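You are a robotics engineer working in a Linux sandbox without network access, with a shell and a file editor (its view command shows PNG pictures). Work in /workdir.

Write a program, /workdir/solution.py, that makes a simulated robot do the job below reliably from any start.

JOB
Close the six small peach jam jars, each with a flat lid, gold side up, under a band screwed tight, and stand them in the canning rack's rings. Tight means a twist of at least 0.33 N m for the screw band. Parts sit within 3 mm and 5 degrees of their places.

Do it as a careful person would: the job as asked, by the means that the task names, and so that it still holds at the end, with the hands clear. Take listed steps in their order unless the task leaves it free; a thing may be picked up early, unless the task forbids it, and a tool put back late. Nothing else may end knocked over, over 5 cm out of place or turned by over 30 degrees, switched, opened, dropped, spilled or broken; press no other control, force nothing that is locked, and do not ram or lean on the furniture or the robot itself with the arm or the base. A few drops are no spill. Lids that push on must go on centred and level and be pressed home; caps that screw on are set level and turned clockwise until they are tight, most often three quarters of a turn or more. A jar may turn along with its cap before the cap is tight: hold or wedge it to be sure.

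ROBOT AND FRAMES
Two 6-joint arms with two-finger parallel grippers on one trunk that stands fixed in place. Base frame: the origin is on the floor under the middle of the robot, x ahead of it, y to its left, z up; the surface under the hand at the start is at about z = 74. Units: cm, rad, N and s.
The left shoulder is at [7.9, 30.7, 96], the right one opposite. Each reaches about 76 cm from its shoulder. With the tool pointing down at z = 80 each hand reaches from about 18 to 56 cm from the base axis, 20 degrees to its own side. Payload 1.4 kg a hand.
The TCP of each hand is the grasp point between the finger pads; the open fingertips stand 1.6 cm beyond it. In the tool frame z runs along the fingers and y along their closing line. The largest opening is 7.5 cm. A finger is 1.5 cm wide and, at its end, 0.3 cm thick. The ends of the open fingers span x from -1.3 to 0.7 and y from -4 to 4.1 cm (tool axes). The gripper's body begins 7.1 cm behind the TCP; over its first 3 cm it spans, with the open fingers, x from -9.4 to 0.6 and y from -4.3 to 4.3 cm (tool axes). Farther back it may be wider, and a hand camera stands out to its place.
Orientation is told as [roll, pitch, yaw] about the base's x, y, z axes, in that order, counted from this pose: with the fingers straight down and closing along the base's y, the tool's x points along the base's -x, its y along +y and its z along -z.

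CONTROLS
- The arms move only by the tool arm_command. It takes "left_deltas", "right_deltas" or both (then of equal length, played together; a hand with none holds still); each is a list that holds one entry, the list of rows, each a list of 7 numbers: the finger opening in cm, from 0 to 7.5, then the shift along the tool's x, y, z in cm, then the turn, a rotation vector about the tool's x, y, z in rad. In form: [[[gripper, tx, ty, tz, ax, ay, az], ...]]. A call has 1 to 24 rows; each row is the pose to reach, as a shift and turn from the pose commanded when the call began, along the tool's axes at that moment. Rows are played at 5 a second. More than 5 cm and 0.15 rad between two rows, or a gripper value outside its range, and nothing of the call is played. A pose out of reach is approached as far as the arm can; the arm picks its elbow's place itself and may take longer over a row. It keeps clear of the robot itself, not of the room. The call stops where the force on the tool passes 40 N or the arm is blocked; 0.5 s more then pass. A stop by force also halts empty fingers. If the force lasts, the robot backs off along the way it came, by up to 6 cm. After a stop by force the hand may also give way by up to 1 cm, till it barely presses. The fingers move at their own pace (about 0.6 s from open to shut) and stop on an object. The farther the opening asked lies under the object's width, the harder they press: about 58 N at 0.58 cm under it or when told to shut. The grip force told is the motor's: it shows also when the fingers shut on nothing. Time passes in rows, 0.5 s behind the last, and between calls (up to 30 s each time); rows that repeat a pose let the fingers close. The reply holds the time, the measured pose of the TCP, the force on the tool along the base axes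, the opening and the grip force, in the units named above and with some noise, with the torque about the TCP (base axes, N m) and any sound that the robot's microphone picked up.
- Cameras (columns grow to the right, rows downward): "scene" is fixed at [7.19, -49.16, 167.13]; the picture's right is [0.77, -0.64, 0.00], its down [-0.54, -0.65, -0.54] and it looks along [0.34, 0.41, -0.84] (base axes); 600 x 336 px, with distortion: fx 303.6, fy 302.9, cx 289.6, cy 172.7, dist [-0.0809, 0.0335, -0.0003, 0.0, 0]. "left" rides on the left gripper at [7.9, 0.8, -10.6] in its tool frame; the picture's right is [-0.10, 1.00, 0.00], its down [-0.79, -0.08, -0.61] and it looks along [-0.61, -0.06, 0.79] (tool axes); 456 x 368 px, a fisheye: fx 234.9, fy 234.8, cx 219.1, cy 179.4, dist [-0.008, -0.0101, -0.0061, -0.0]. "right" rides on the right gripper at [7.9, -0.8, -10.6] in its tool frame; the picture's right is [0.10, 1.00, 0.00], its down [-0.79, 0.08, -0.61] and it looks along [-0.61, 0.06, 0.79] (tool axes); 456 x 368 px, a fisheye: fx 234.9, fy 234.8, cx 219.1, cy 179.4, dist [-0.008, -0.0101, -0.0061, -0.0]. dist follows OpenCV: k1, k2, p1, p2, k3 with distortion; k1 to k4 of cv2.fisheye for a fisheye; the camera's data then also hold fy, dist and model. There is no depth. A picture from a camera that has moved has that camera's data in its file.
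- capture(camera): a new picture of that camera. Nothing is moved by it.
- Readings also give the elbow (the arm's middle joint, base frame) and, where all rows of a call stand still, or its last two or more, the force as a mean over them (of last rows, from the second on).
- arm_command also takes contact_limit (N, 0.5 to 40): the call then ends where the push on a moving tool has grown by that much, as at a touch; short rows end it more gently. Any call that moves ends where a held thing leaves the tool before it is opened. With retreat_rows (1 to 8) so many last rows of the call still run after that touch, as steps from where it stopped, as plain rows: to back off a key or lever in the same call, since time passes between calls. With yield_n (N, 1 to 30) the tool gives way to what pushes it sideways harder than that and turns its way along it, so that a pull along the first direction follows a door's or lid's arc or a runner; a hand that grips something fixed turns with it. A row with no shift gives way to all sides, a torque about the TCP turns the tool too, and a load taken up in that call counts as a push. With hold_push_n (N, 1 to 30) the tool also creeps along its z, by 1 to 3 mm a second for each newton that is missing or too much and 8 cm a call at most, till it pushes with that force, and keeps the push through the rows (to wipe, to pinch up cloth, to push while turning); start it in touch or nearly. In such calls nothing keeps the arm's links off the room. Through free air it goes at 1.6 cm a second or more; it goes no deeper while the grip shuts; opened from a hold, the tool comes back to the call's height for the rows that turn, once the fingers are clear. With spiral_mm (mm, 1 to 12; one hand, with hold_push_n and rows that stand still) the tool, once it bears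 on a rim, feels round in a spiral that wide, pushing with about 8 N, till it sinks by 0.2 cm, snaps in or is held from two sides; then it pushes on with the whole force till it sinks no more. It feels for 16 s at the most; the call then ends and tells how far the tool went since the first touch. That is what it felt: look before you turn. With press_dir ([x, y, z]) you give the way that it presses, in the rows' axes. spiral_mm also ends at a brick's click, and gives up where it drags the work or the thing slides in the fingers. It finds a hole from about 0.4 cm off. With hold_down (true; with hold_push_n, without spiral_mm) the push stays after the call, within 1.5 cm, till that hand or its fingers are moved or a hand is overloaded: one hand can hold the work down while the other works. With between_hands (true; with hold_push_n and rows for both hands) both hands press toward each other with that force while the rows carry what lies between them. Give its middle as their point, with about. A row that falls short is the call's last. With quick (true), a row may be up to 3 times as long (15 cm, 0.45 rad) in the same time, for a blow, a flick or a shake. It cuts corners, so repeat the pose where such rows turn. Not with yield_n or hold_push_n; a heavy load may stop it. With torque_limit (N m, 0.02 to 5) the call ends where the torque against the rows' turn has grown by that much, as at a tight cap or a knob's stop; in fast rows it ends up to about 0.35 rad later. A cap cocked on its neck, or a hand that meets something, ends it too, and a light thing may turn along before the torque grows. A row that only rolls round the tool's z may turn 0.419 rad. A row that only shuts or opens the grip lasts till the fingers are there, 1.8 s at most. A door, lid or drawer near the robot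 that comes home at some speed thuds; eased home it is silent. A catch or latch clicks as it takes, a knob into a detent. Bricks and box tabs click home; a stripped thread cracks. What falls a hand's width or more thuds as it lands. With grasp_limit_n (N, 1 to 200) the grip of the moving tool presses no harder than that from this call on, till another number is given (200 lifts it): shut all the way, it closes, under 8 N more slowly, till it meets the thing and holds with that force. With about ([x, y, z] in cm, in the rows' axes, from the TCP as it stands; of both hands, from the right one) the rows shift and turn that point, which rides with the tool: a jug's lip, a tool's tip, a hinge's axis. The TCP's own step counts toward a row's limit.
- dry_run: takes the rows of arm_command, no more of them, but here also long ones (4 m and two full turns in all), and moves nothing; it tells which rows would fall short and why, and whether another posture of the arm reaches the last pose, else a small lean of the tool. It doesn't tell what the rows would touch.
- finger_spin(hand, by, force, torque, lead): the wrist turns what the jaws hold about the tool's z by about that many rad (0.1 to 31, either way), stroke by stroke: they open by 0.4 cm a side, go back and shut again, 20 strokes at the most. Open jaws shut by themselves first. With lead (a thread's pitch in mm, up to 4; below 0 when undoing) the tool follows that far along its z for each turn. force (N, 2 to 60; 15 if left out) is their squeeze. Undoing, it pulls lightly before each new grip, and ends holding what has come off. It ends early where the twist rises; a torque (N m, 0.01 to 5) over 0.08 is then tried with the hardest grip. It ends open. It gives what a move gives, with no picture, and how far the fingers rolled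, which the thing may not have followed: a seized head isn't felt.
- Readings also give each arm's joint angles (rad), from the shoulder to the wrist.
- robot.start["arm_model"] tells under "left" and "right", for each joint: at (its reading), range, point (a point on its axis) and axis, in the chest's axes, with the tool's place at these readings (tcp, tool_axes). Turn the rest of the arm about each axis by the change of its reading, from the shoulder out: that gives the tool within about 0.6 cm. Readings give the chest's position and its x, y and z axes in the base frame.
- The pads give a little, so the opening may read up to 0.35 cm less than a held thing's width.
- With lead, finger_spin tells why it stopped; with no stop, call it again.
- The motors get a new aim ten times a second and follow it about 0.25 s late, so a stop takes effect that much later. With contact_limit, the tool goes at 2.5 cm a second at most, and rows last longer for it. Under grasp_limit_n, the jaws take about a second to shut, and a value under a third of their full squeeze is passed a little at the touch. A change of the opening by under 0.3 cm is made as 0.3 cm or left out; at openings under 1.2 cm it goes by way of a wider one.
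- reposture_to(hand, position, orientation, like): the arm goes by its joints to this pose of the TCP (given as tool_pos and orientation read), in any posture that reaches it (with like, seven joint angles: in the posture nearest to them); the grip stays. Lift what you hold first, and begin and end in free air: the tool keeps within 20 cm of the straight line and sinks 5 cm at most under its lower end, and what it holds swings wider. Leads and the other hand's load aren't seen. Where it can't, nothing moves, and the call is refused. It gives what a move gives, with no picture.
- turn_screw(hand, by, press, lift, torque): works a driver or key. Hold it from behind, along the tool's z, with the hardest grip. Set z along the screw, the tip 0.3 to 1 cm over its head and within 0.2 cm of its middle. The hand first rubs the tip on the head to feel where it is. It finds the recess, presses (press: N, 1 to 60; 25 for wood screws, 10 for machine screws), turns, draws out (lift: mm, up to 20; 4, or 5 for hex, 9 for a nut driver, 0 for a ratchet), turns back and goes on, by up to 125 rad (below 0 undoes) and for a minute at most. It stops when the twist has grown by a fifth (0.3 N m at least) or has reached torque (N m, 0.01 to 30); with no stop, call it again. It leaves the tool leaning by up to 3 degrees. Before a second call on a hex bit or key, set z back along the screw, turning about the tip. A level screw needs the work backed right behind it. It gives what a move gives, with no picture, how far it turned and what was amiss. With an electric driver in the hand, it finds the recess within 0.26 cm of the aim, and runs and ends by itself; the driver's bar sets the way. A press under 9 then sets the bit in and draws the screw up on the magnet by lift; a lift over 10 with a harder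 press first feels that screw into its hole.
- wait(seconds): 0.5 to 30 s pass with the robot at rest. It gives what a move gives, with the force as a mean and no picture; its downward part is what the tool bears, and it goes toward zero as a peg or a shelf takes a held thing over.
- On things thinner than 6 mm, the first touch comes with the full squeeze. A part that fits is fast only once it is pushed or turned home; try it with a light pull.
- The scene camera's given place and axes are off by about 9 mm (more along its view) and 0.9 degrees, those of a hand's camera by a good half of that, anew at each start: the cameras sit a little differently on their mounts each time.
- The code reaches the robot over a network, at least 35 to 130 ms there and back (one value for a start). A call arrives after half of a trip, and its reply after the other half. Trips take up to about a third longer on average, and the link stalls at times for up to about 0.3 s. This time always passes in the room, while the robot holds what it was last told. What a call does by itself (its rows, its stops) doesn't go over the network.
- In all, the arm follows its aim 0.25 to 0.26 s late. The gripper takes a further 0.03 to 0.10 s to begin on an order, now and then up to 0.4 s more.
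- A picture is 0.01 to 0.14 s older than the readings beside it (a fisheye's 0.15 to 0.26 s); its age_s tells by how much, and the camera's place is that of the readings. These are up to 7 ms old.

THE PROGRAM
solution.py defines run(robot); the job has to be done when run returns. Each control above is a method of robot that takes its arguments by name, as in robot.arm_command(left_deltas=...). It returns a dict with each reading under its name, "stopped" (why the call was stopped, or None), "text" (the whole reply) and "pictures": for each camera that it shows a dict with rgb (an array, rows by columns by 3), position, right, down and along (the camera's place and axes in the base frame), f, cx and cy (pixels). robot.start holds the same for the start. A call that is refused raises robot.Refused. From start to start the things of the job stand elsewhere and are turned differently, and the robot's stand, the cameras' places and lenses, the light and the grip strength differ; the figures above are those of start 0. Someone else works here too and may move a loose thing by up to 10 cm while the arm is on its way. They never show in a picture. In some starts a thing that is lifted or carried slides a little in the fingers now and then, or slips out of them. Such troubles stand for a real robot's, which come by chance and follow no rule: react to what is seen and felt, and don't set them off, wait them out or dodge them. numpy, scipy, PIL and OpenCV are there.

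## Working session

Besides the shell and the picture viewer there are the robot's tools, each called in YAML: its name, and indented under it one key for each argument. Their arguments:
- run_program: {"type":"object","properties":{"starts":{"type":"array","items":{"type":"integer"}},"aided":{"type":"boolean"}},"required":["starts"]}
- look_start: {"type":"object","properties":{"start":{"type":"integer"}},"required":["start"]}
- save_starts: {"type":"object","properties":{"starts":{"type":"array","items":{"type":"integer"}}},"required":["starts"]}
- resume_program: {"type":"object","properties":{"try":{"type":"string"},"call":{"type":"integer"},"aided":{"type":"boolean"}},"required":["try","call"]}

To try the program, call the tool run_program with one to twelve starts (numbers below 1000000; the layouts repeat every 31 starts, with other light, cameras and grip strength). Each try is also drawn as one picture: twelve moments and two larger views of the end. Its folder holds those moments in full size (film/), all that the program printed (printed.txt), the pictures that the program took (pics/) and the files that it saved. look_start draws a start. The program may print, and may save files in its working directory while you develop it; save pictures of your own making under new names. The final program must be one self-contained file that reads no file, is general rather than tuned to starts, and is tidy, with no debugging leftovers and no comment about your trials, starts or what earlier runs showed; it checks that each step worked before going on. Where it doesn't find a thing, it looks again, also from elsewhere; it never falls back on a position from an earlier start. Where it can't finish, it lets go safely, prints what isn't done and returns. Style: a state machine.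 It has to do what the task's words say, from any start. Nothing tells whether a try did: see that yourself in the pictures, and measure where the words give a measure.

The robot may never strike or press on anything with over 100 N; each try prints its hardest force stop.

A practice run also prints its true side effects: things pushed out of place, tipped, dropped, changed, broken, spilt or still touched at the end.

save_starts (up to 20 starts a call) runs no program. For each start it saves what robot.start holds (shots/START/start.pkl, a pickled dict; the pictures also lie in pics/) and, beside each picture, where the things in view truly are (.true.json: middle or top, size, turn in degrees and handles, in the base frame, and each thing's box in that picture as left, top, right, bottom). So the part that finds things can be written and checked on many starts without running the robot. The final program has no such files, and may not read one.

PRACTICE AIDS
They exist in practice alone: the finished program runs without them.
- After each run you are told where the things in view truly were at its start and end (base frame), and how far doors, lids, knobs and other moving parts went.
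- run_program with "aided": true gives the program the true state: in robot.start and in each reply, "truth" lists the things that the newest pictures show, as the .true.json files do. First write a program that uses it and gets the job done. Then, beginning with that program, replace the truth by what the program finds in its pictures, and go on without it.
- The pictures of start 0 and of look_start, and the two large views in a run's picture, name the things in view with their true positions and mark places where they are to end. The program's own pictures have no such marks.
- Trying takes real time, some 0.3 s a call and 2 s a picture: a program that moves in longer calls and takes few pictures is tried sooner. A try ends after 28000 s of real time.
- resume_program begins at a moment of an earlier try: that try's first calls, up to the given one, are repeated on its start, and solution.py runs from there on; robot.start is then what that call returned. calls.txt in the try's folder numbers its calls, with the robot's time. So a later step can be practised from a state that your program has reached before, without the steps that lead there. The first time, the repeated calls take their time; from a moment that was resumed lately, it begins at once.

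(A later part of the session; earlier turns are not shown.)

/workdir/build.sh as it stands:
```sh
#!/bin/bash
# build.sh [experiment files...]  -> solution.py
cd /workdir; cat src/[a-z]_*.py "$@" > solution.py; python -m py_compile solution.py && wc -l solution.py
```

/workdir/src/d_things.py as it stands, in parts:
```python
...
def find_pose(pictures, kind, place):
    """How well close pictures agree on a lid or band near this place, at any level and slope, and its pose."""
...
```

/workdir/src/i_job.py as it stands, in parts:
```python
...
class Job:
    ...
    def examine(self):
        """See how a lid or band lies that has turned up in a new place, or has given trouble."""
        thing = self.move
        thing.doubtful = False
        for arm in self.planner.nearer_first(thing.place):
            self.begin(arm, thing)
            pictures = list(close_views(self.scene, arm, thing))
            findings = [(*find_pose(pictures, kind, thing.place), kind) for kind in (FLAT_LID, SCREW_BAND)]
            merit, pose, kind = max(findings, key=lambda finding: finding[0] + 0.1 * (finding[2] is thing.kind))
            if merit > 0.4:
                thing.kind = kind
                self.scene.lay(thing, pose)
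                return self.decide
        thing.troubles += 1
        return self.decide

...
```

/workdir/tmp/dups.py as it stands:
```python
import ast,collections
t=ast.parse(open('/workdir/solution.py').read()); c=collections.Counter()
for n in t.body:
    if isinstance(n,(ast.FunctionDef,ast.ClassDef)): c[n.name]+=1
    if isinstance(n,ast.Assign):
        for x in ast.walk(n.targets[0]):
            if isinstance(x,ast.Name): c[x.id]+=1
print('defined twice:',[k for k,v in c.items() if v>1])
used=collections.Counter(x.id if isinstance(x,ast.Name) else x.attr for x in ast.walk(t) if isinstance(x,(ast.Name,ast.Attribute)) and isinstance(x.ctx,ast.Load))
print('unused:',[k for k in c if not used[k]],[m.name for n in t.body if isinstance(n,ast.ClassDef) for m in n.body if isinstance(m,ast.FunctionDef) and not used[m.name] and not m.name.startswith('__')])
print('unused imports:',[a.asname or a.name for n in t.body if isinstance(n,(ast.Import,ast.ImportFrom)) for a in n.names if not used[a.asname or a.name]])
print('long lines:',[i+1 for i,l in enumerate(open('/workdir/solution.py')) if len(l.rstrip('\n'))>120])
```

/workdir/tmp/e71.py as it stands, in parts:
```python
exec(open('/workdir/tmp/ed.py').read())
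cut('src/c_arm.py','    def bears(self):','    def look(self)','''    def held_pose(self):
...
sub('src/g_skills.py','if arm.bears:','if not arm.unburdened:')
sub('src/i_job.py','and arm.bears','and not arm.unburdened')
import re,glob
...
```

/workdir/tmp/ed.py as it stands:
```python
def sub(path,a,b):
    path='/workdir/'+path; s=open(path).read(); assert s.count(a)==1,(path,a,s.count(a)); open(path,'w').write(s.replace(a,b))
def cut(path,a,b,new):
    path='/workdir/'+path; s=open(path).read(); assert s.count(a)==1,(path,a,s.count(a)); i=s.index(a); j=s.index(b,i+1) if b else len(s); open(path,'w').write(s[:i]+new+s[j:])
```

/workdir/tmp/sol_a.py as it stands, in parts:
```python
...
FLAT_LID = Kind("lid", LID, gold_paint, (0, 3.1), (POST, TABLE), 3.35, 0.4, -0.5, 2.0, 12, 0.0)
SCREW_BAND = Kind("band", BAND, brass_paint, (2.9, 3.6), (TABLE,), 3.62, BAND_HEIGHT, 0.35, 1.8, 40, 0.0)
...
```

```bash
cd /workdir && python - <<'E'
exec(open('tmp/ed.py').read())
sub('src/i_job.py','''            findings = [(*find_pose(pictures, kind, thing.place), kind) for kind in (FLAT_LID, SCREW_BAND)]
            merit, pose, kind = max(findings, key=lambda finding: finding[0] + 0.1 * (finding[2] is thing.kind))
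''','''            lid, band = (find_pose(pictures, kind, thing.place) for kind in (FLAT_LID, SCREW_BAND))
            is_band = band[0] > min(0.6, lid[0] + (0.1 if thing.kind is FLAT_LID else -0.1))
            kind, (merit, pose) = (SCREW_BAND, band) if is_band else (FLAT_LID, lid)
''')
E
./build.sh && python tmp/dups.py; cat src/e_plan.py
```

```text
2467 solution.py
defined twice: []
unused: [] []
unused imports: []
long lines: [1074]
# ---------------------------------------------------------------- planning grips and ways

COUNT = 6
RING_TOP = TABLE + 3.2
TABLE_SPACE = (45.0, 0.0), 100.0, TABLE + 11.5      # a column that holds all the things, wherever they are
TABLE_REACH = 51.0                          # things stand safely this far to either side of the rack
RINGS = np.array([[x, y, RACK_FLOOR - PLATE] for x in (-9.65, 0.0, 9.65) for y in (-4.8, 4.8)])
HOLD = np.array([-0.3, 0.0, 0.75])          # a held thing's axis goes through this point of the tool,
LID_HOLD = np.array([0.1, 0.0, 1.35])       # and a lid's through this one
STRAY_TIP = 0.3                             # from this height over a stray lid's foot the fingertips feel their way down
PRESS = 8.0                                 # N, on a band while it finds its thread
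DIP = 1.3                                   # a load may pass this much lower than it is aimed
TIP_CORNERS = np.array([[0.65, 0.0, 1.6], [-1.0, 0.0, 1.6]])
SIGHT = np.array([-0.26, 0.0, 0.966])       # the middle of the camera's clear view, in the tool's axes,
SIGHT_PAST = np.array([-0.14, 0.0, 0.99])   # and of its view past a held thing
LEANS = (0.3, 0.45, 0.15, 0.6, 0.75, 0.0, 0.9, 1.05, 1.2, -0.15, -0.3, -0.45, -0.6)
SWINGS = np.array([0.0, 0.25, -0.25, 0.5, -0.5, 0.8, -0.8, 1.1, -1.1, 1.45, -1.45, 1.8, -1.8])
LEAST_BEND, EASY_BEND = 0.3, 0.9            # of the elbow: a stretched arm moves and feels less exactly
FULL_STROKE = np.linspace(1.9, -1.9, 20)


def hand_points():
    """Points on the open hand with its wrist and camera, in the tool's frame."""
    points = [(x, 0.0, -12.4) for x in (0.0, 2.0, 4.0, 6.0)]
    points += product((6.9, 9.7), (-2.2, 0.0, 2.2), (-13.7, -10.8))
    for z, back, side in ((1.6, -1.0, 4.1), (0.0, -2.3, 4.3), (-2.0, -3.9, 4.7), (-3.5, -5.4, 5.4),
                          (-5.0, -9.4, 7.2), (-7.0, -9.4, 7.2), (-9.0, -9.4, 4.5)):
        across = (-side, side) if z > -4 else np.linspace(-side, side, 5)
        points += product(np.linspace(back, 0.65, int((0.65 - back) / 2.5) + 2), across, [z])
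    wrist = [circle(r, z, 8) - [4.4, 0, 0] for r, z in ((3, -13), (3, -17), (3.5, -21), (4.5, -25), (4.5, -29))]
    return np.vstack([points, *wrist])


HAND = hand_points()
LEEWAY = np.minimum(0.05 + 0.15 * (1.6 - HAND[:, 2]), 0.9)


def ledge_room(points, ledge):
    return np.maximum(points[..., 0] - ledge, np.abs(points[..., 2] - np.mean(LEDGE_LEVELS)) - np.ptp(LEDGE_LEVELS) / 2)


def body_room(points):
    """How far each point is from the ledge and the arms' feet, where the robot itself takes them to be."""
    x, y, z = np.moveaxis(points, -1, 0)
    return np.minimum(ledge_room(points, LEDGE), np.maximum(np.hypot(x - 6, np.abs(y) - 30) - 7.1, z - 102))


class Hold:
    """A thing and its pose in the tool's frame."""

    def __init__(self, thing, lean, tip=None):
        self.thing, self.lean = thing, lean
        R = tool_axes(0.0, lean)
        if tip is None:
            tip = STRAY_TIP if thing.stray else thing.kind.tip
        point = LID_HOLD if thing.kind is FLAT_LID and lean > 0 else HOLD
        self.in_tool = frame(R.T, point + R[2] * (min((TIP_CORNERS - point) @ R[2]) - tip))
        self.origin = None              # the place and the swing at which it was taken
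        self.slid = 0.0                 # how much lower it may hang

    def pose(self, arm, place, swing):
        """The tool's pose with the thing at this place, upright or as it lies, swung off the line from the shoulder."""
        slope = self.thing.pose[:3, :3] if np.array_equal(place, self.thing.place) else np.eye(3)
        return frame(slope @ about("z", arm.chain.heading_to(place) + swing), place) @ inverse(self.in_tool)

    @property
    def points(self):
        kind = self.thing.kind
        levels = np.linspace(-self.slid, kind.height, 3)
        return apply(self.in_tool, np.vstack([circle(kind.radius, z, 12) for z in levels]))


@dataclass
class Move:
    """A plan to carry a thing to a place."""
    arm: Arm
    hold: Hold
    pick: float         # the tool's swing where it takes the thing
    place: np.ndarray
    drop: float         # and where it puts it


def covered_kind(known, looks_banded, spare_bands):
    """How far on a covered jar is. A band is hard to tell from afar, so the number of loose ones must agree."""
    if known is OPEN_JAR or (known is BANDED_JAR and not looks_banded and spare_bands > 0):
        return LIDDED_JAR
    return BANDED_JAR if known is LIDDED_JAR and looks_banded and spare_bands < 0 else known


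class Scene:
    """What stands on the table and round it, and the free ways between."""

    def __init__(self):
        self.rack, self.ledge = upright([60.0, 8.0, PLATE]), LEDGE      # until they are measured
        self.things = []
        self.lost = []                  # jars that the last survey has missed
        self.posts, self.board = [], None      # the board's pose, and half its length and width
        self.barriers = []              # upright columns to keep out of: place, radius and top
        self.footholds = []             # every place where a thing has stood: the table is there

    def of(self, *kinds):
        return [thing for thing in self.things if thing.kind in kinds]

    @property
    def rings(self):
        return apply(self.rack, RINGS)

    def ring_at(self, place):
        return next((ring for ring in self.rings if gap(ring, place) < 2.0), None)

    def off_board(self, places):
        if self.board is None:
            return np.full(np.shape(places)[:-1], np.inf)
        return (np.abs(apply(inverse(self.board[0]), places)[..., :2]) - self.board[1]).max(axis=-1)

    def standing(self, place):
        """The place at the nearest of the levels on which things stand there."""
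        ground = BOARD if self.off_board(place) < 0 else TABLE if self.ring_at(place) is None else RACK_FLOOR
        levels = np.array([ground, POST, TABLE + LID_SEAT])
        return np.r_[place[:2], levels[np.argmin(np.abs(levels - place[2]))]]

    @property
    def front(self):
        """From this x on, a carried thing is surely over the table."""
        return min((mark[0] for mark in self.footholds + self.posts), default=0.0) - 1.0

    def update(self, known, seen):
        """Take over what a survey has found, with what is known of those things."""
        jars, untouched = [thing for thing in seen if thing.kind in JARS][:COUNT], not known
        spare_bands = sum(thing.kind is SCREW_BAND for thing in seen) - sum(old.kind in JARS[:2] for old in known)
        for thing in sorted(seen, key=lambda thing: min((gap(thing.place, old.place) for old in known), default=0)):
            alike = [old for old in known if old.kind is thing.kind or (old.kind in JARS and thing.kind in JARS)]
            old = min(alike, key=lambda old: gap(old.place, thing.place), default=None)
            if old is None or gap(old.place, thing.place) > 12.0:
                old = Thing(BANDED_JAR if thing.kind is CLOSED_JAR else thing.kind, thing.place)
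                old.doubtful = thing.stray or not untouched
            known = [other for other in known if other is not old]
            thing.troubles, thing.nudges = old.troubles, old.nudges
            thing.off = old.off if gap(old.place, thing.place) < 0.8 else None
            if thing.kind in JARS:
                thing.place[2] = TABLE if self.ring_at(thing.place) is None else RACK_FLOOR
                if thing.kind is not OPEN_JAR:
                    thing.kind = covered_kind(old.kind, thing.kind is CLOSED_JAR, spare_bands)
            elif old.doubtful or old.troubles or gap(old.place, thing.place) > 1.5:
                thing.doubtful = True
            else:
                thing.place, thing.slope = old.place, old.slope
        self.things, self.lost = jars, [old for old in known if old.kind in JARS][:COUNT - len(jars)]
        for kind, count in self.needs().items():
            self.things += [thing for thing in seen if thing.kind is kind][:count]
        for thing in self.things:
            if not thing.doubtful:
                self.mark(thing.place)

    def lay(self, thing, pose):
        """Take over how a lid or band was found to lie; it may turn out to be one that is known."""
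        place = self.standing(pose[:3, 3])
        if any(other is not thing and np.linalg.norm(other.place - pose[:3, 3]) < 0.8 for other in self.of(thing.kind)):
            self.things.remove(thing)
        elif np.hypot(*pose[:2, 2]) < 0.08 and abs(place[2] - pose[2, 3]) < 0.35:
            thing.place, thing.slope = place, None
            self.mark(place)
        else:
            thing.place, thing.slope = pose[:3, 3], pose[:3, :3]

    def mark(self, place):
        """Keep in mind that a thing has stood here, on a post or on the table."""
        if place[2] < BOARD and all(gap(place, mark) > 3.0 for mark in self.footholds):
            self.footholds.append(place)
        elif place[2] == POST and len(self.posts) < COUNT and all(gap(place, post) > 8.0 for post in self.posts):
            self.posts.append(place)
            middle, size, turn = cv2.minAreaRect(np.array(self.posts, np.float32)[:, :2].copy())
            self.board = frame(about("z", np.radians(turn)), [*middle, BOARD]), np.array(size) / 2 + 3.8

    def needs(self):
        """How many loose lids and bands there must be."""
        return {FLAT_LID: COUNT - len(self.of(*JARS[1:])), SCREW_BAND: COUNT - len(self.of(*JARS[2:]))}

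    @property
    def complete(self):
        return len(self.of(*JARS)) == COUNT and all(len(self.of(kind)) >= count for kind, count in self.needs().items())

    @contextmanager
    def keeping_out(self, place, radius, top):
        self.barriers.append((place, radius, top))
        try:
            yield
        finally:
            self.barriers.pop()

    @contextmanager
    def supposing(self, thing, place, kind=None):
        """For planning ahead: the scene with one thing elsewhere, or further on."""
        before = thing.place, thing.kind, thing.slope
        thing.place, thing.kind, thing.slope = place, kind or thing.kind, None
        try:
            yield
        finally:
            thing.place, thing.kind, thing.slope = before

    @contextmanager
    def with_only(self, things):
        before, self.things = self.things, things
        try:
            yield
        finally:
            self.things = before

    def room(self, points, without=None, floor=True):
        """How far each point is from the nearest obstacle, but for the thing left out."""
        x, y, z = np.moveaxis(points, -1, 0).copy()
        along, across, _ = np.moveaxis(np.abs(apply(inverse(self.rack), points)), -1, 0)
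        rack = np.minimum(np.maximum(along - 14.2, across - 9.2), np.maximum(along - 17, across - 4))
        room = np.minimum.reduce([
            np.maximum(rack, z - RING_TOP),
            np.maximum(self.off_board(points), z - BOARD),
            ledge_room(points, self.ledge),
            np.maximum(np.interp(y, *self.back()) + 0.4 * (z - TABLE) - x, np.abs(y - self.rack[1, 3]) - 38),
            z - TABLE + (0 if floor else 99)])
        columns = [(thing.place, thing.radius, thing.top[2]) for thing in self.things if thing is not without]
        columns += [(post, 2.3, POST) for post in self.posts]
        columns += [((6 + self.ledge - LEDGE, side), 6.3, 106.0) for side in (-30, 30)]       # the shoulders
        low, high = np.array([[x.min(), y.min(), z.min()], [x.max(), y.max(), z.max()]]) + [[-3], [3]]
        for (u, v, *_), radius, top in columns + self.barriers:
            if low[2] < top and low[0] - radius < u < high[0] + radius and low[1] - radius < v < high[1] + radius:
                room = np.minimum(room, np.maximum(np.sqrt((x - u) ** 2 + (y - v) ** 2) - radius, z - top))
        return room

    def back(self):
        """For each y, the x up to which the table is free: the card stands behind the rack and the things."""
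        ys = np.arange(-60.0, 80.0, 2.0)
        marks = np.array([self.rack[:3, 3], *self.footholds, *self.posts])
        behind_things = np.where(np.abs(ys[:, None] - marks[:, 1]) < 11, marks[:, 0] + 6.0, 0).max(axis=1)
        return ys, np.maximum(behind_things, self.rack[0, 3] + np.abs(self.rack[0, :2]) @ [16.0, 9.2] + 5.5)

    def allows(self, arm, poses, without=None, margin=0.0, bend=LEAST_BEND, push=0.0):
        """For each run of poses: whether the arm reaches them all and the hand touches nothing there.

        The robot also refuses aims that lie in its own body, as they may while the hand presses."""
        good = arm.chain.reaches(poses, bend=bend).all(axis=-1)
        if good.any():
            poses = poses[good].reshape(-1, 4, 4)
            free = self.room(apply(poses, HAND), without) >= LEEWAY + margin
            free &= body_room(apply(arm.chain.aim(arm.chain.true_joints(poses), push), HAND)) > 0.1 * push
            good[good] = free.reshape(good.sum(), -1).all(axis=1)
        return good

    def swings(self, arm, hold, place, **demands):
        """The swings at which the hand can come down to hold a thing at this place, and lift it."""
        heights = np.linspace(0, max(self.lift(place), hold.thing.kind.hover) + 0.8, 3)
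        poses = np.stack([raised(hold.pose(arm, place, SWINGS), height) for height in heights], axis=1)
        return list(SWINGS[self.allows(arm, poses, hold.thing, **demands)])

    def lead(self, arm, hold, swing):
        """How far in front of a band, or behind it, the fingers can come down: they only just span its middle."""
        goal, kind = hold.pose(arm, hold.thing.place, swing), hold.thing.kind
        leads = np.outer([2.5, 2.0, -3.2, 1.5, 0.0] if kind.radius > 3.5 else [0.0], np.cross(goal[:3, 1], Z))
        ways = shifted(goal, leads[:, None] + np.outer([kind.hover + 0.5, kind.height - kind.tip - 0.6], Z))
        return next(iter(leads[self.allows(arm, ways, hold.thing, bend=0.55)]), leads[-1])

    def stroke(self, arm, hold, place, without, height=0.0, **demands):
        """The longest clockwise run of swings through which the hand can turn what it holds at this place."""
        poses = hold.pose(arm, place, FULL_STROKE)
        good = self.allows(arm, np.stack([poses, raised(poses, height)], axis=1), without, **demands)
        runs = np.split(np.arange(len(good)), np.flatnonzero(~good))
        return max((list(FULL_STROKE[run[good[run]]]) for run in runs), key=len)

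    def lifted(self, arm, hold, place, swing):
        """The pose at which a thing is just clear of its place, and of the ledge."""
        forward = max(0.0, self.ledge + hold.thing.kind.radius + 1.8 - place[0])
        return shifted(hold.pose(arm, place, swing), [forward, 0.0, self.lift(place) + hold.slid])

    def lift(self, place):
        return 2.5 if self.ring_at(place) is None else RING_TOP + 1.3 - RACK_FLOOR

    def clearance(self, poses, ends, hold, spare=1.8):
        """For each pose of a way: whether the hand and its load have room to spare, and whether they at least pass."""
        travelled = np.linalg.norm(poses[..., None, :3, 3] - ends[:, :3, 3], axis=-1)

        def clear(points, dip, spare):
            least, room = (self.room(apply(T, points) - dip * Z, hold and hold.thing).min(-1) for T in (ends, poses))
            wishes = (least + 0.15 * travelled).min(axis=-1), least.min()
            return np.array([room + 0.15 >= np.minimum(wish, spare) for wish in wishes])

        if hold is None:
            return clear(HAND, 0.0, spare)
        return clear(np.vstack([HAND, hold.points]), 0.0, spare) & clear(hold.points[:12], DIP, 0.6)

    def low_route(self, arm, start, goal, hold):
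        """The rows that carry a jar close over the table, round the other jars rather than over them, or None."""
        chain, jar, ends = arm.chain, hold.thing, np.array([start, goal])
        held = ends @ hold.in_tool
        places = held[:, :3, 3]
        if jar.kind not in JARS or places[:, 2].max() > RING_TOP + 2.5 or gap(*places) < 3.0:
            return None
        swings = np.angle((held[:, 0, 0] + 1j * held[:, 1, 0]) / np.exp(1j * chain.heading_to(places)))

        def poses_at(spots):
            behind, ahead = gap(spots, places[0]), gap(spots, places[1])
            return hold.pose(arm, spots, (swings[0] * ahead + swings[1] * behind) / (ahead + behind))

        cells = AREA[::4, ::4] + (RING_TOP + 1.8) * Z
        free = (cells[..., 0] > self.front) & chain.reaches(poses_at(cells), margin=0.2)
        free |= gap(cells[:, :, None], places).min(axis=-1) < 3.0
        costs = np.full(free.shape, np.inf)
        low, high = (self.clearance(poses_at(cells[free] + rise * Z), ends, hold)[0] for rise in (0.0, 7.5))
        costs[free] = np.select([low, high], [1.0, 8.0], 60.0)
        path = cheapest_path(cells, costs + 2 * ramp(self.room(cells + 6 * Z, jar), 7.5, 5.0), *places)
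        if path is None:
            return None
        levels, run = np.arange(2.5, 17.0, 0.5), np.r_[0, np.cumsum(gap(path[1:], path[:-1]))]
        path[:, 2] = TABLE
        roomy = self.clearance(poses_at(path[:, None] + levels[:, None] * Z), ends, hold)[0]
        needs = np.where(roomy, levels[0], levels + 0.5).max(axis=1)
        path[:, 2] += np.max(needs - 0.8 * np.maximum(np.abs(run - run[:, None]) - 2.0, 0), axis=1)

        def way(share):
            return poses_at(np.stack([np.interp(share * run[-1], run, values) for values in path.T], axis=-1))

        first, last = way(np.array([0.0, 1.0]))
        rows = np.vstack([line(start, first, 1.5), paced(way, 2.0), line(last, goal, 1.5)])
        passable = chain.reaches(rows, 0.02, 0.15) & self.clearance(rows, ends, hold, 1.3)[1]
        return rows if passable.all() and roomy[:, -1].all() else None

    def route(self, arm, start, goal, hold=None):
        """The rows of the lowest free way over the things from start to goal, or None."""
        chain, ends = arm.chain, np.array([start, goal])
        heavy = hold is not None and hold.thing.kind in JARS
        radii = chain.distance_to(ends[:, :3, 3])

        def over(T, level, limit):
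            """T at this level, drawn in to this radius and leant forward as far as the reach demands."""
            out, radius = (T[:3, 3] - chain.shoulder) * [1, 1, 0], chain.distance_to(T[:3, 3])
            place = [*(chain.shoulder + out * np.clip(radius, 23, limit) / radius)[:2], level]
            leans = np.outer(np.arange(0.0, 0.35 if heavy else 0.8, 0.1), np.cross(out, Z) / radius)
            poses = frame(Rotation.from_rotvec(leans).as_matrix() @ T[:3, :3], place)
            return next(iter(poses[chain.reaches(poses, margin=0.02, bend=0.2)]), None)

        def straight_up(T, level):
            """A load is raised and lowered straight, so that it would fall back on its place if it slipped."""
            poses = raised(T, np.linspace(level - T[2, 3], 0, 8) if hold else [0.0])
            return next(iter(poses[chain.reaches(poses, margin=0.02, bend=0.2)]), T)

        makeshifts = []
        for rise, limit in [(None, 99), *product((0, 3, 6, 9, 12, 16), (99, 60, 52, 44, 36))]:
            if radii.max() < limit < 99:
                continue
            marks, level = [start, goal], ends[:, 2, 3].max() + (rise or 0)
            if rise is not None:
                marks[1:1] = straight_up(start, level), *(over(T, level, limit) for T in ends), straight_up(goal, level)
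                if any(T is None for T in marks):
                    continue
            marks = [A for A, B in zip(marks, marks[1:]) if A is start or np.linalg.norm((B - A)[:3, 3]) > 0.5] + [goal]
            marks[1:-1] = [T for T in marks[1:-1] if np.linalg.norm((T - start)[:3, 3]) > 0.5]
            rows = np.vstack([arm.sweep(A, B, 2.5 if heavy else 3.5) for A, B in zip(marks, marks[1:])])
            roomy, passable = map(all, self.clearance(rows, ends, hold))
            over_table = hold is None or rows[:, 0, 3].min() > min(self.front, *ends[:, 0, 3]) - 1.0
            if roomy and over_table:
                return rows
            if passable:
                makeshifts.append((not roomy, not over_table, len(makeshifts), rows))
        return min(makeshifts)[-1] if makeshifts else None

    def viewpoints(self, arm, thing, distance, axes):
        """Free poses from which the camera sees the thing's top unhidden; those with the given axes first."""
        wishes = sorted(product(LEANS, SWINGS), key=lambda wish: abs(wish[0] - 0.1) + 0.4 * abs(wish[1]))
        lean, swing = np.transpose(wishes)
        R = np.repeat([*axes, *tool_axes(arm.chain.heading_to(thing.place) + swing, lean)], 2, axis=0)
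        sights = np.outer(np.resize([distance, distance + 7], len(R)), SIGHT_PAST if arm.hold else SIGHT)
        poses = frame(R, thing.top - np.einsum("nij,nj->ni", R, sights + arm.mount[:3, 3]))
        for T in poses[arm.chain.reaches(poses)]:
            rays = np.linspace(thing.top + circle(2.5, 0, 6), apply(T, arm.mount[:3, 3]), 20)[3:]
            if self.allows(arm, T[None, None], margin=1.2)[0] and self.room(rays, thing).min() > 0:
                yield T

    def spots(self, thing):
        """Free places on the table for a thing, with the room to spare round it: little at the table's ends."""
        low, high = np.min(self.footholds + self.posts, axis=0), np.max(self.footholds + self.posts, axis=0)
        x, y = self.rack[:2, 3]
        xs = np.arange(min(low[0], x - np.abs(self.rack[0, :2]) @ [14.0, 9.2] + 3.0) - 0.5, max(high[0], x + 18.0))
        ys = np.arange(min(low[1], y - TABLE_REACH), max(high[1], y + TABLE_REACH))
        places = np.stack(np.meshgrid(xs, ys, [TABLE]), -1).reshape(-1, 3)
        spare = np.minimum(self.room(places - 9 * Z, thing, floor=False), places[:, 0] - self.ledge) - thing.kind.radius
        spare = np.where(np.all((places <= high) & (places[:, 1:2] >= low[1]), axis=1), spare, np.minimum(spare, 1.5))
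        return places[spare > 1.0], spare[spare > 1.0]

    def moves(self, arms, thing, places):
        """For each of these places in turn, the handiest move of the thing to it, if one of the arms can manage it.

        After trouble with the thing, it is gripped another way."""
        def handy(arm, hold, place):
            swings = np.array(self.swings(arm, hold, place))
            poses = raised(hold.pose(arm, place, swings), 4.0)
            stretch = np.maximum(EASY_BEND - arm.chain.bend(poses), 0)
            return sorted(zip(0.6 * np.abs(swings) + 2.5 * stretch + 0.5 * ~arm.can_halt(poses, hold), swings))[:3]

        holds = [Hold(thing, lean) for lean in LEANS]
        grips = [(arm, hold, handy(arm, hold, thing.place)) for arm, hold in product(arms, holds)]
        grips = [grip for grip in grips if grip[2]]
        ideal = 0.3 if thing.kind in JARS else 0.0      # flat things are measured best from straight above
        for place in places if grips else ():
            options = [(a + b + abs(hold.lean - ideal) + 0.2 * arms.index(arm), Move(arm, hold, pick, place, drop))
                       for arm, hold, picks in grips
                       for (a, pick), (b, drop) in product(picks, handy(arm, hold, place))]
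            found = {}
            for _, move in sorted(options, key=lambda option: option[0])[:20 + 10 * (thing.troubles % 3)]:
                if len(found) <= thing.troubles % 3 and (move.arm, move.hold) not in found and self.has_route(move):
                    found[move.arm, move.hold] = move
            yield from list(found.values())[-1:]

    def has_route(self, move):
        arm, hold = move.arm, move.hold
        ends = self.lifted(arm, hold, hold.thing.place, move.pick), self.lifted(arm, hold, move.place, move.drop)
        return self.route(arm, *ends, hold) is not None


def cheapest_path(cells, costs, start, goal):
    """A smooth line from start to goal through a grid of cells that cost this much to cross, or None."""
    here, there = (np.unravel_index(np.argmin(gap(cells, end)), costs.shape) for end in (start, goal))
    steps, totals = np.hypot(*np.mgrid[-1:2, -1:2]), np.full(costs.shape, np.inf)
    totals[there] = 0.0
    for _ in range(2 * max(costs.shape)):
        totals = np.minimum(totals, grey_erosion(totals, structure=-steps) + costs - 1)
    if np.isinf(totals[here]):
        return None
    path, totals = [start], np.pad(totals, 1, constant_values=np.inf)
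    while here != there:
        around = totals[here[0]:here[0] + 3, here[1]:here[1] + 3] + np.where(steps > 0, steps, np.inf)
        here = tuple(np.add(here, np.unravel_index(np.argmin(around), (3, 3))) - 1)
        path.append(goal if here == there else cells[here])
    chord = np.linspace(start, goal, len(path))
    bow = gaussian_filter1d(np.vstack([-(path - chord)[:0:-1], path - chord, -(path - chord)[-2::-1]]), 1.5, axis=0)
    return chord + bow[len(path) - 1:2 * len(path) - 1]


def best_apart(places, costs, count, apart=3.0):
    """The cheapest places that are not too near each other."""
    for _ in range(count):
        if not np.isfinite(costs).any():
            return
        place = places[np.argmin(costs)]
        costs = np.where(gap(places, place) < apart, np.inf, costs)
        yield place
```

```bash
cd /workdir && sed -n 1074p solution.py | awk '{print length($0)": "$0}'; cat tmp/fake.py | head -40; cat tmp/syn.sh
```

```text
121: STRAY_TIP = 0.3                             # from this height over a stray lid's foot the fingertips feel their way down
# kinematic stand-in for the robot, to catch plain bugs: perfect arms, no pictures
exec(open('tmp/plan_sim.py').read().split("if __name__")[0])
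def fake(s):
    J,_=job_of(s); link=J.left.link; N=[0]; g=globals()
    def call(control,**kw):
        N[0]+=1
        for a in J.arms:
            if f'{a.name}_deltas' in kw:
                rows=np.array(kw[f'{a.name}_deltas'][0]); assert 1<=len(rows)<=24
                Ts=frame(Rotation.from_rotvec(rows[:,4:]).as_matrix(),rows[:,1:4]); P=np.vstack([np.eye(4)[None],Ts]); D=inverse(P[:-1])@P[1:]
                st,tu=np.linalg.norm(D[:,:3,3],axis=1).max(),np.linalg.norm(rotvec(D[:,:3,:3]),axis=1).max()
                if st>4.9 or tu>0.148: print('BIG ROW',st,tu,sys._getframe(3).f_code.co_name,sys._getframe(4).f_code.co_name)
                a.cmd=getattr(a,'cmd',a.read_pose)@Ts[-1]; q=a.chain.read_joints(a.cmd); q0=q
                for _ in range(4): q=q0+a.load*a.chain.levers(q)[1]/STIFFNESS
                T=a.chain.read_pose(q) if a.aim is None and sys._getframe(3).f_code.co_name not in('press_down','turn_band') else a.read_pose
                if sys._getframe(3).f_code.co_name=='turn_band': T=a.chain.read_pose(a.chain.true_joints(sys._getframe(2).f_locals['poses'][-1]))
                link.reply[a.name+'_tool_pos']=T[:3,3]; link.reply[a.name+'_orientation']=Rotation.from_matrix(T[:3,:3]@TOOL_DOWN).as_euler('xyz'); link.reply[a.name+'_contact_force']=[0,0,-a.load]
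                link.reply[a.name+'_finger_gap']=7.5 if rows[-1,0] else 6.85; link.reply[a.name+'_wrist_torque']=[0,0,1 if a.name=='right' else -1]
        return {'stopped':'torque' if 'torque_limit' in kw else None,'text':''}
    link.call=call
    class Pic: pass
    def look(a): N[0]+=1; p=Pic(); p.tool=a.pose; p.pose=a.pose@a.mount; return p
    Arm.look=look
    g.update(fit_shape=lambda p,sh,start,*a,**k:Fit(start,1,1),paint_share=lambda *a:1,find_jam=lambda p,x:x,rack_holes=lambda p:[],rack_shift=lambda *a:None,find_ledge=lambda p:J.scene.ledge,sight_things=lambda p:[],calibrate_arms=lambda sc,a:sc.rack,find_things=lambda *a:[Thing(CLOSED_JAR if t.kind is BANDED_JAR else t.kind,t.place.copy()) for t in J.scene.things])
    t=time.time(); J.run(); print(s,'calls',N[0],'%.0fs'%(time.time()-t))
for s in sys.argv[1:]: fake(int(s))
#!/bin/bash
# syn.sh from mid to
cd /workdir; export OMP_NUM_THREADS=1 OPENBLAS_NUM_THREADS=1
timeout ${4:-560} python3 tmp/synth.py $1 $2 > tmp/o1.txt 2>&1 & timeout ${4:-560} python3 tmp/synth.py $2 $3 > tmp/o2.txt 2>&1; wait
echo "$(cat tmp/o1.txt tmp/o2.txt | grep -c OK) OK of $(cat tmp/o1.txt tmp/o2.txt | grep -c calls)"; cat tmp/o1.txt tmp/o2.txt | grep -v "OK $" | cut -c1-260
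```

```bash
cd /workdir && python - <<'E'
exec(open('tmp/ed.py').read())
sub('src/e_plan.py',"# from this height over a stray lid's foot the fingertips feel their way down","# from this far over a stray lid's foot the fingertips feel their way down")
E
./build.sh && python tmp/dups.py; export OMP_NUM_THREADS=1 OPENBLAS_NUM_THREADS=1; (timeout 550 python tmp/fake.py 13 0 1 2 3 5 > tmp/f1.txt 2>&1 &  timeout 550 python tmp/fake.py 6 8 10 12 14 19 > tmp/f2.txt 2>&1; wait); cat tmp/f1.txt tmp/f2.txt | cut -c1-100 | sort | uniq -c | head -30
```

```text
2467 solution.py
defined twice: []
unused: [] []
unused imports: []
long lines: []
      1 0 calls 916 11s
      1 1 calls 948 10s
      1 10 calls 949 12s
      1 12 calls 914 10s
      1 13 calls 994 51s
      1 14 calls 1042 28s
      1 19 calls 935 16s
      1 2 calls 968 11s
      1 3 calls 946 11s
      1 5 calls 938 11s
      1 6 calls 963 12s
      1 8 calls 946 13s
     12 All six jars are closed tight and stand in the rack.
```

```bash
cd /workdir && echo '{"cache":false,"extra":true,"max_calls":1900,"max_setbacks":6}' > dev/cfg.json && ./build.sh dev/e_job.py
```

```text
2605 solution.py
```

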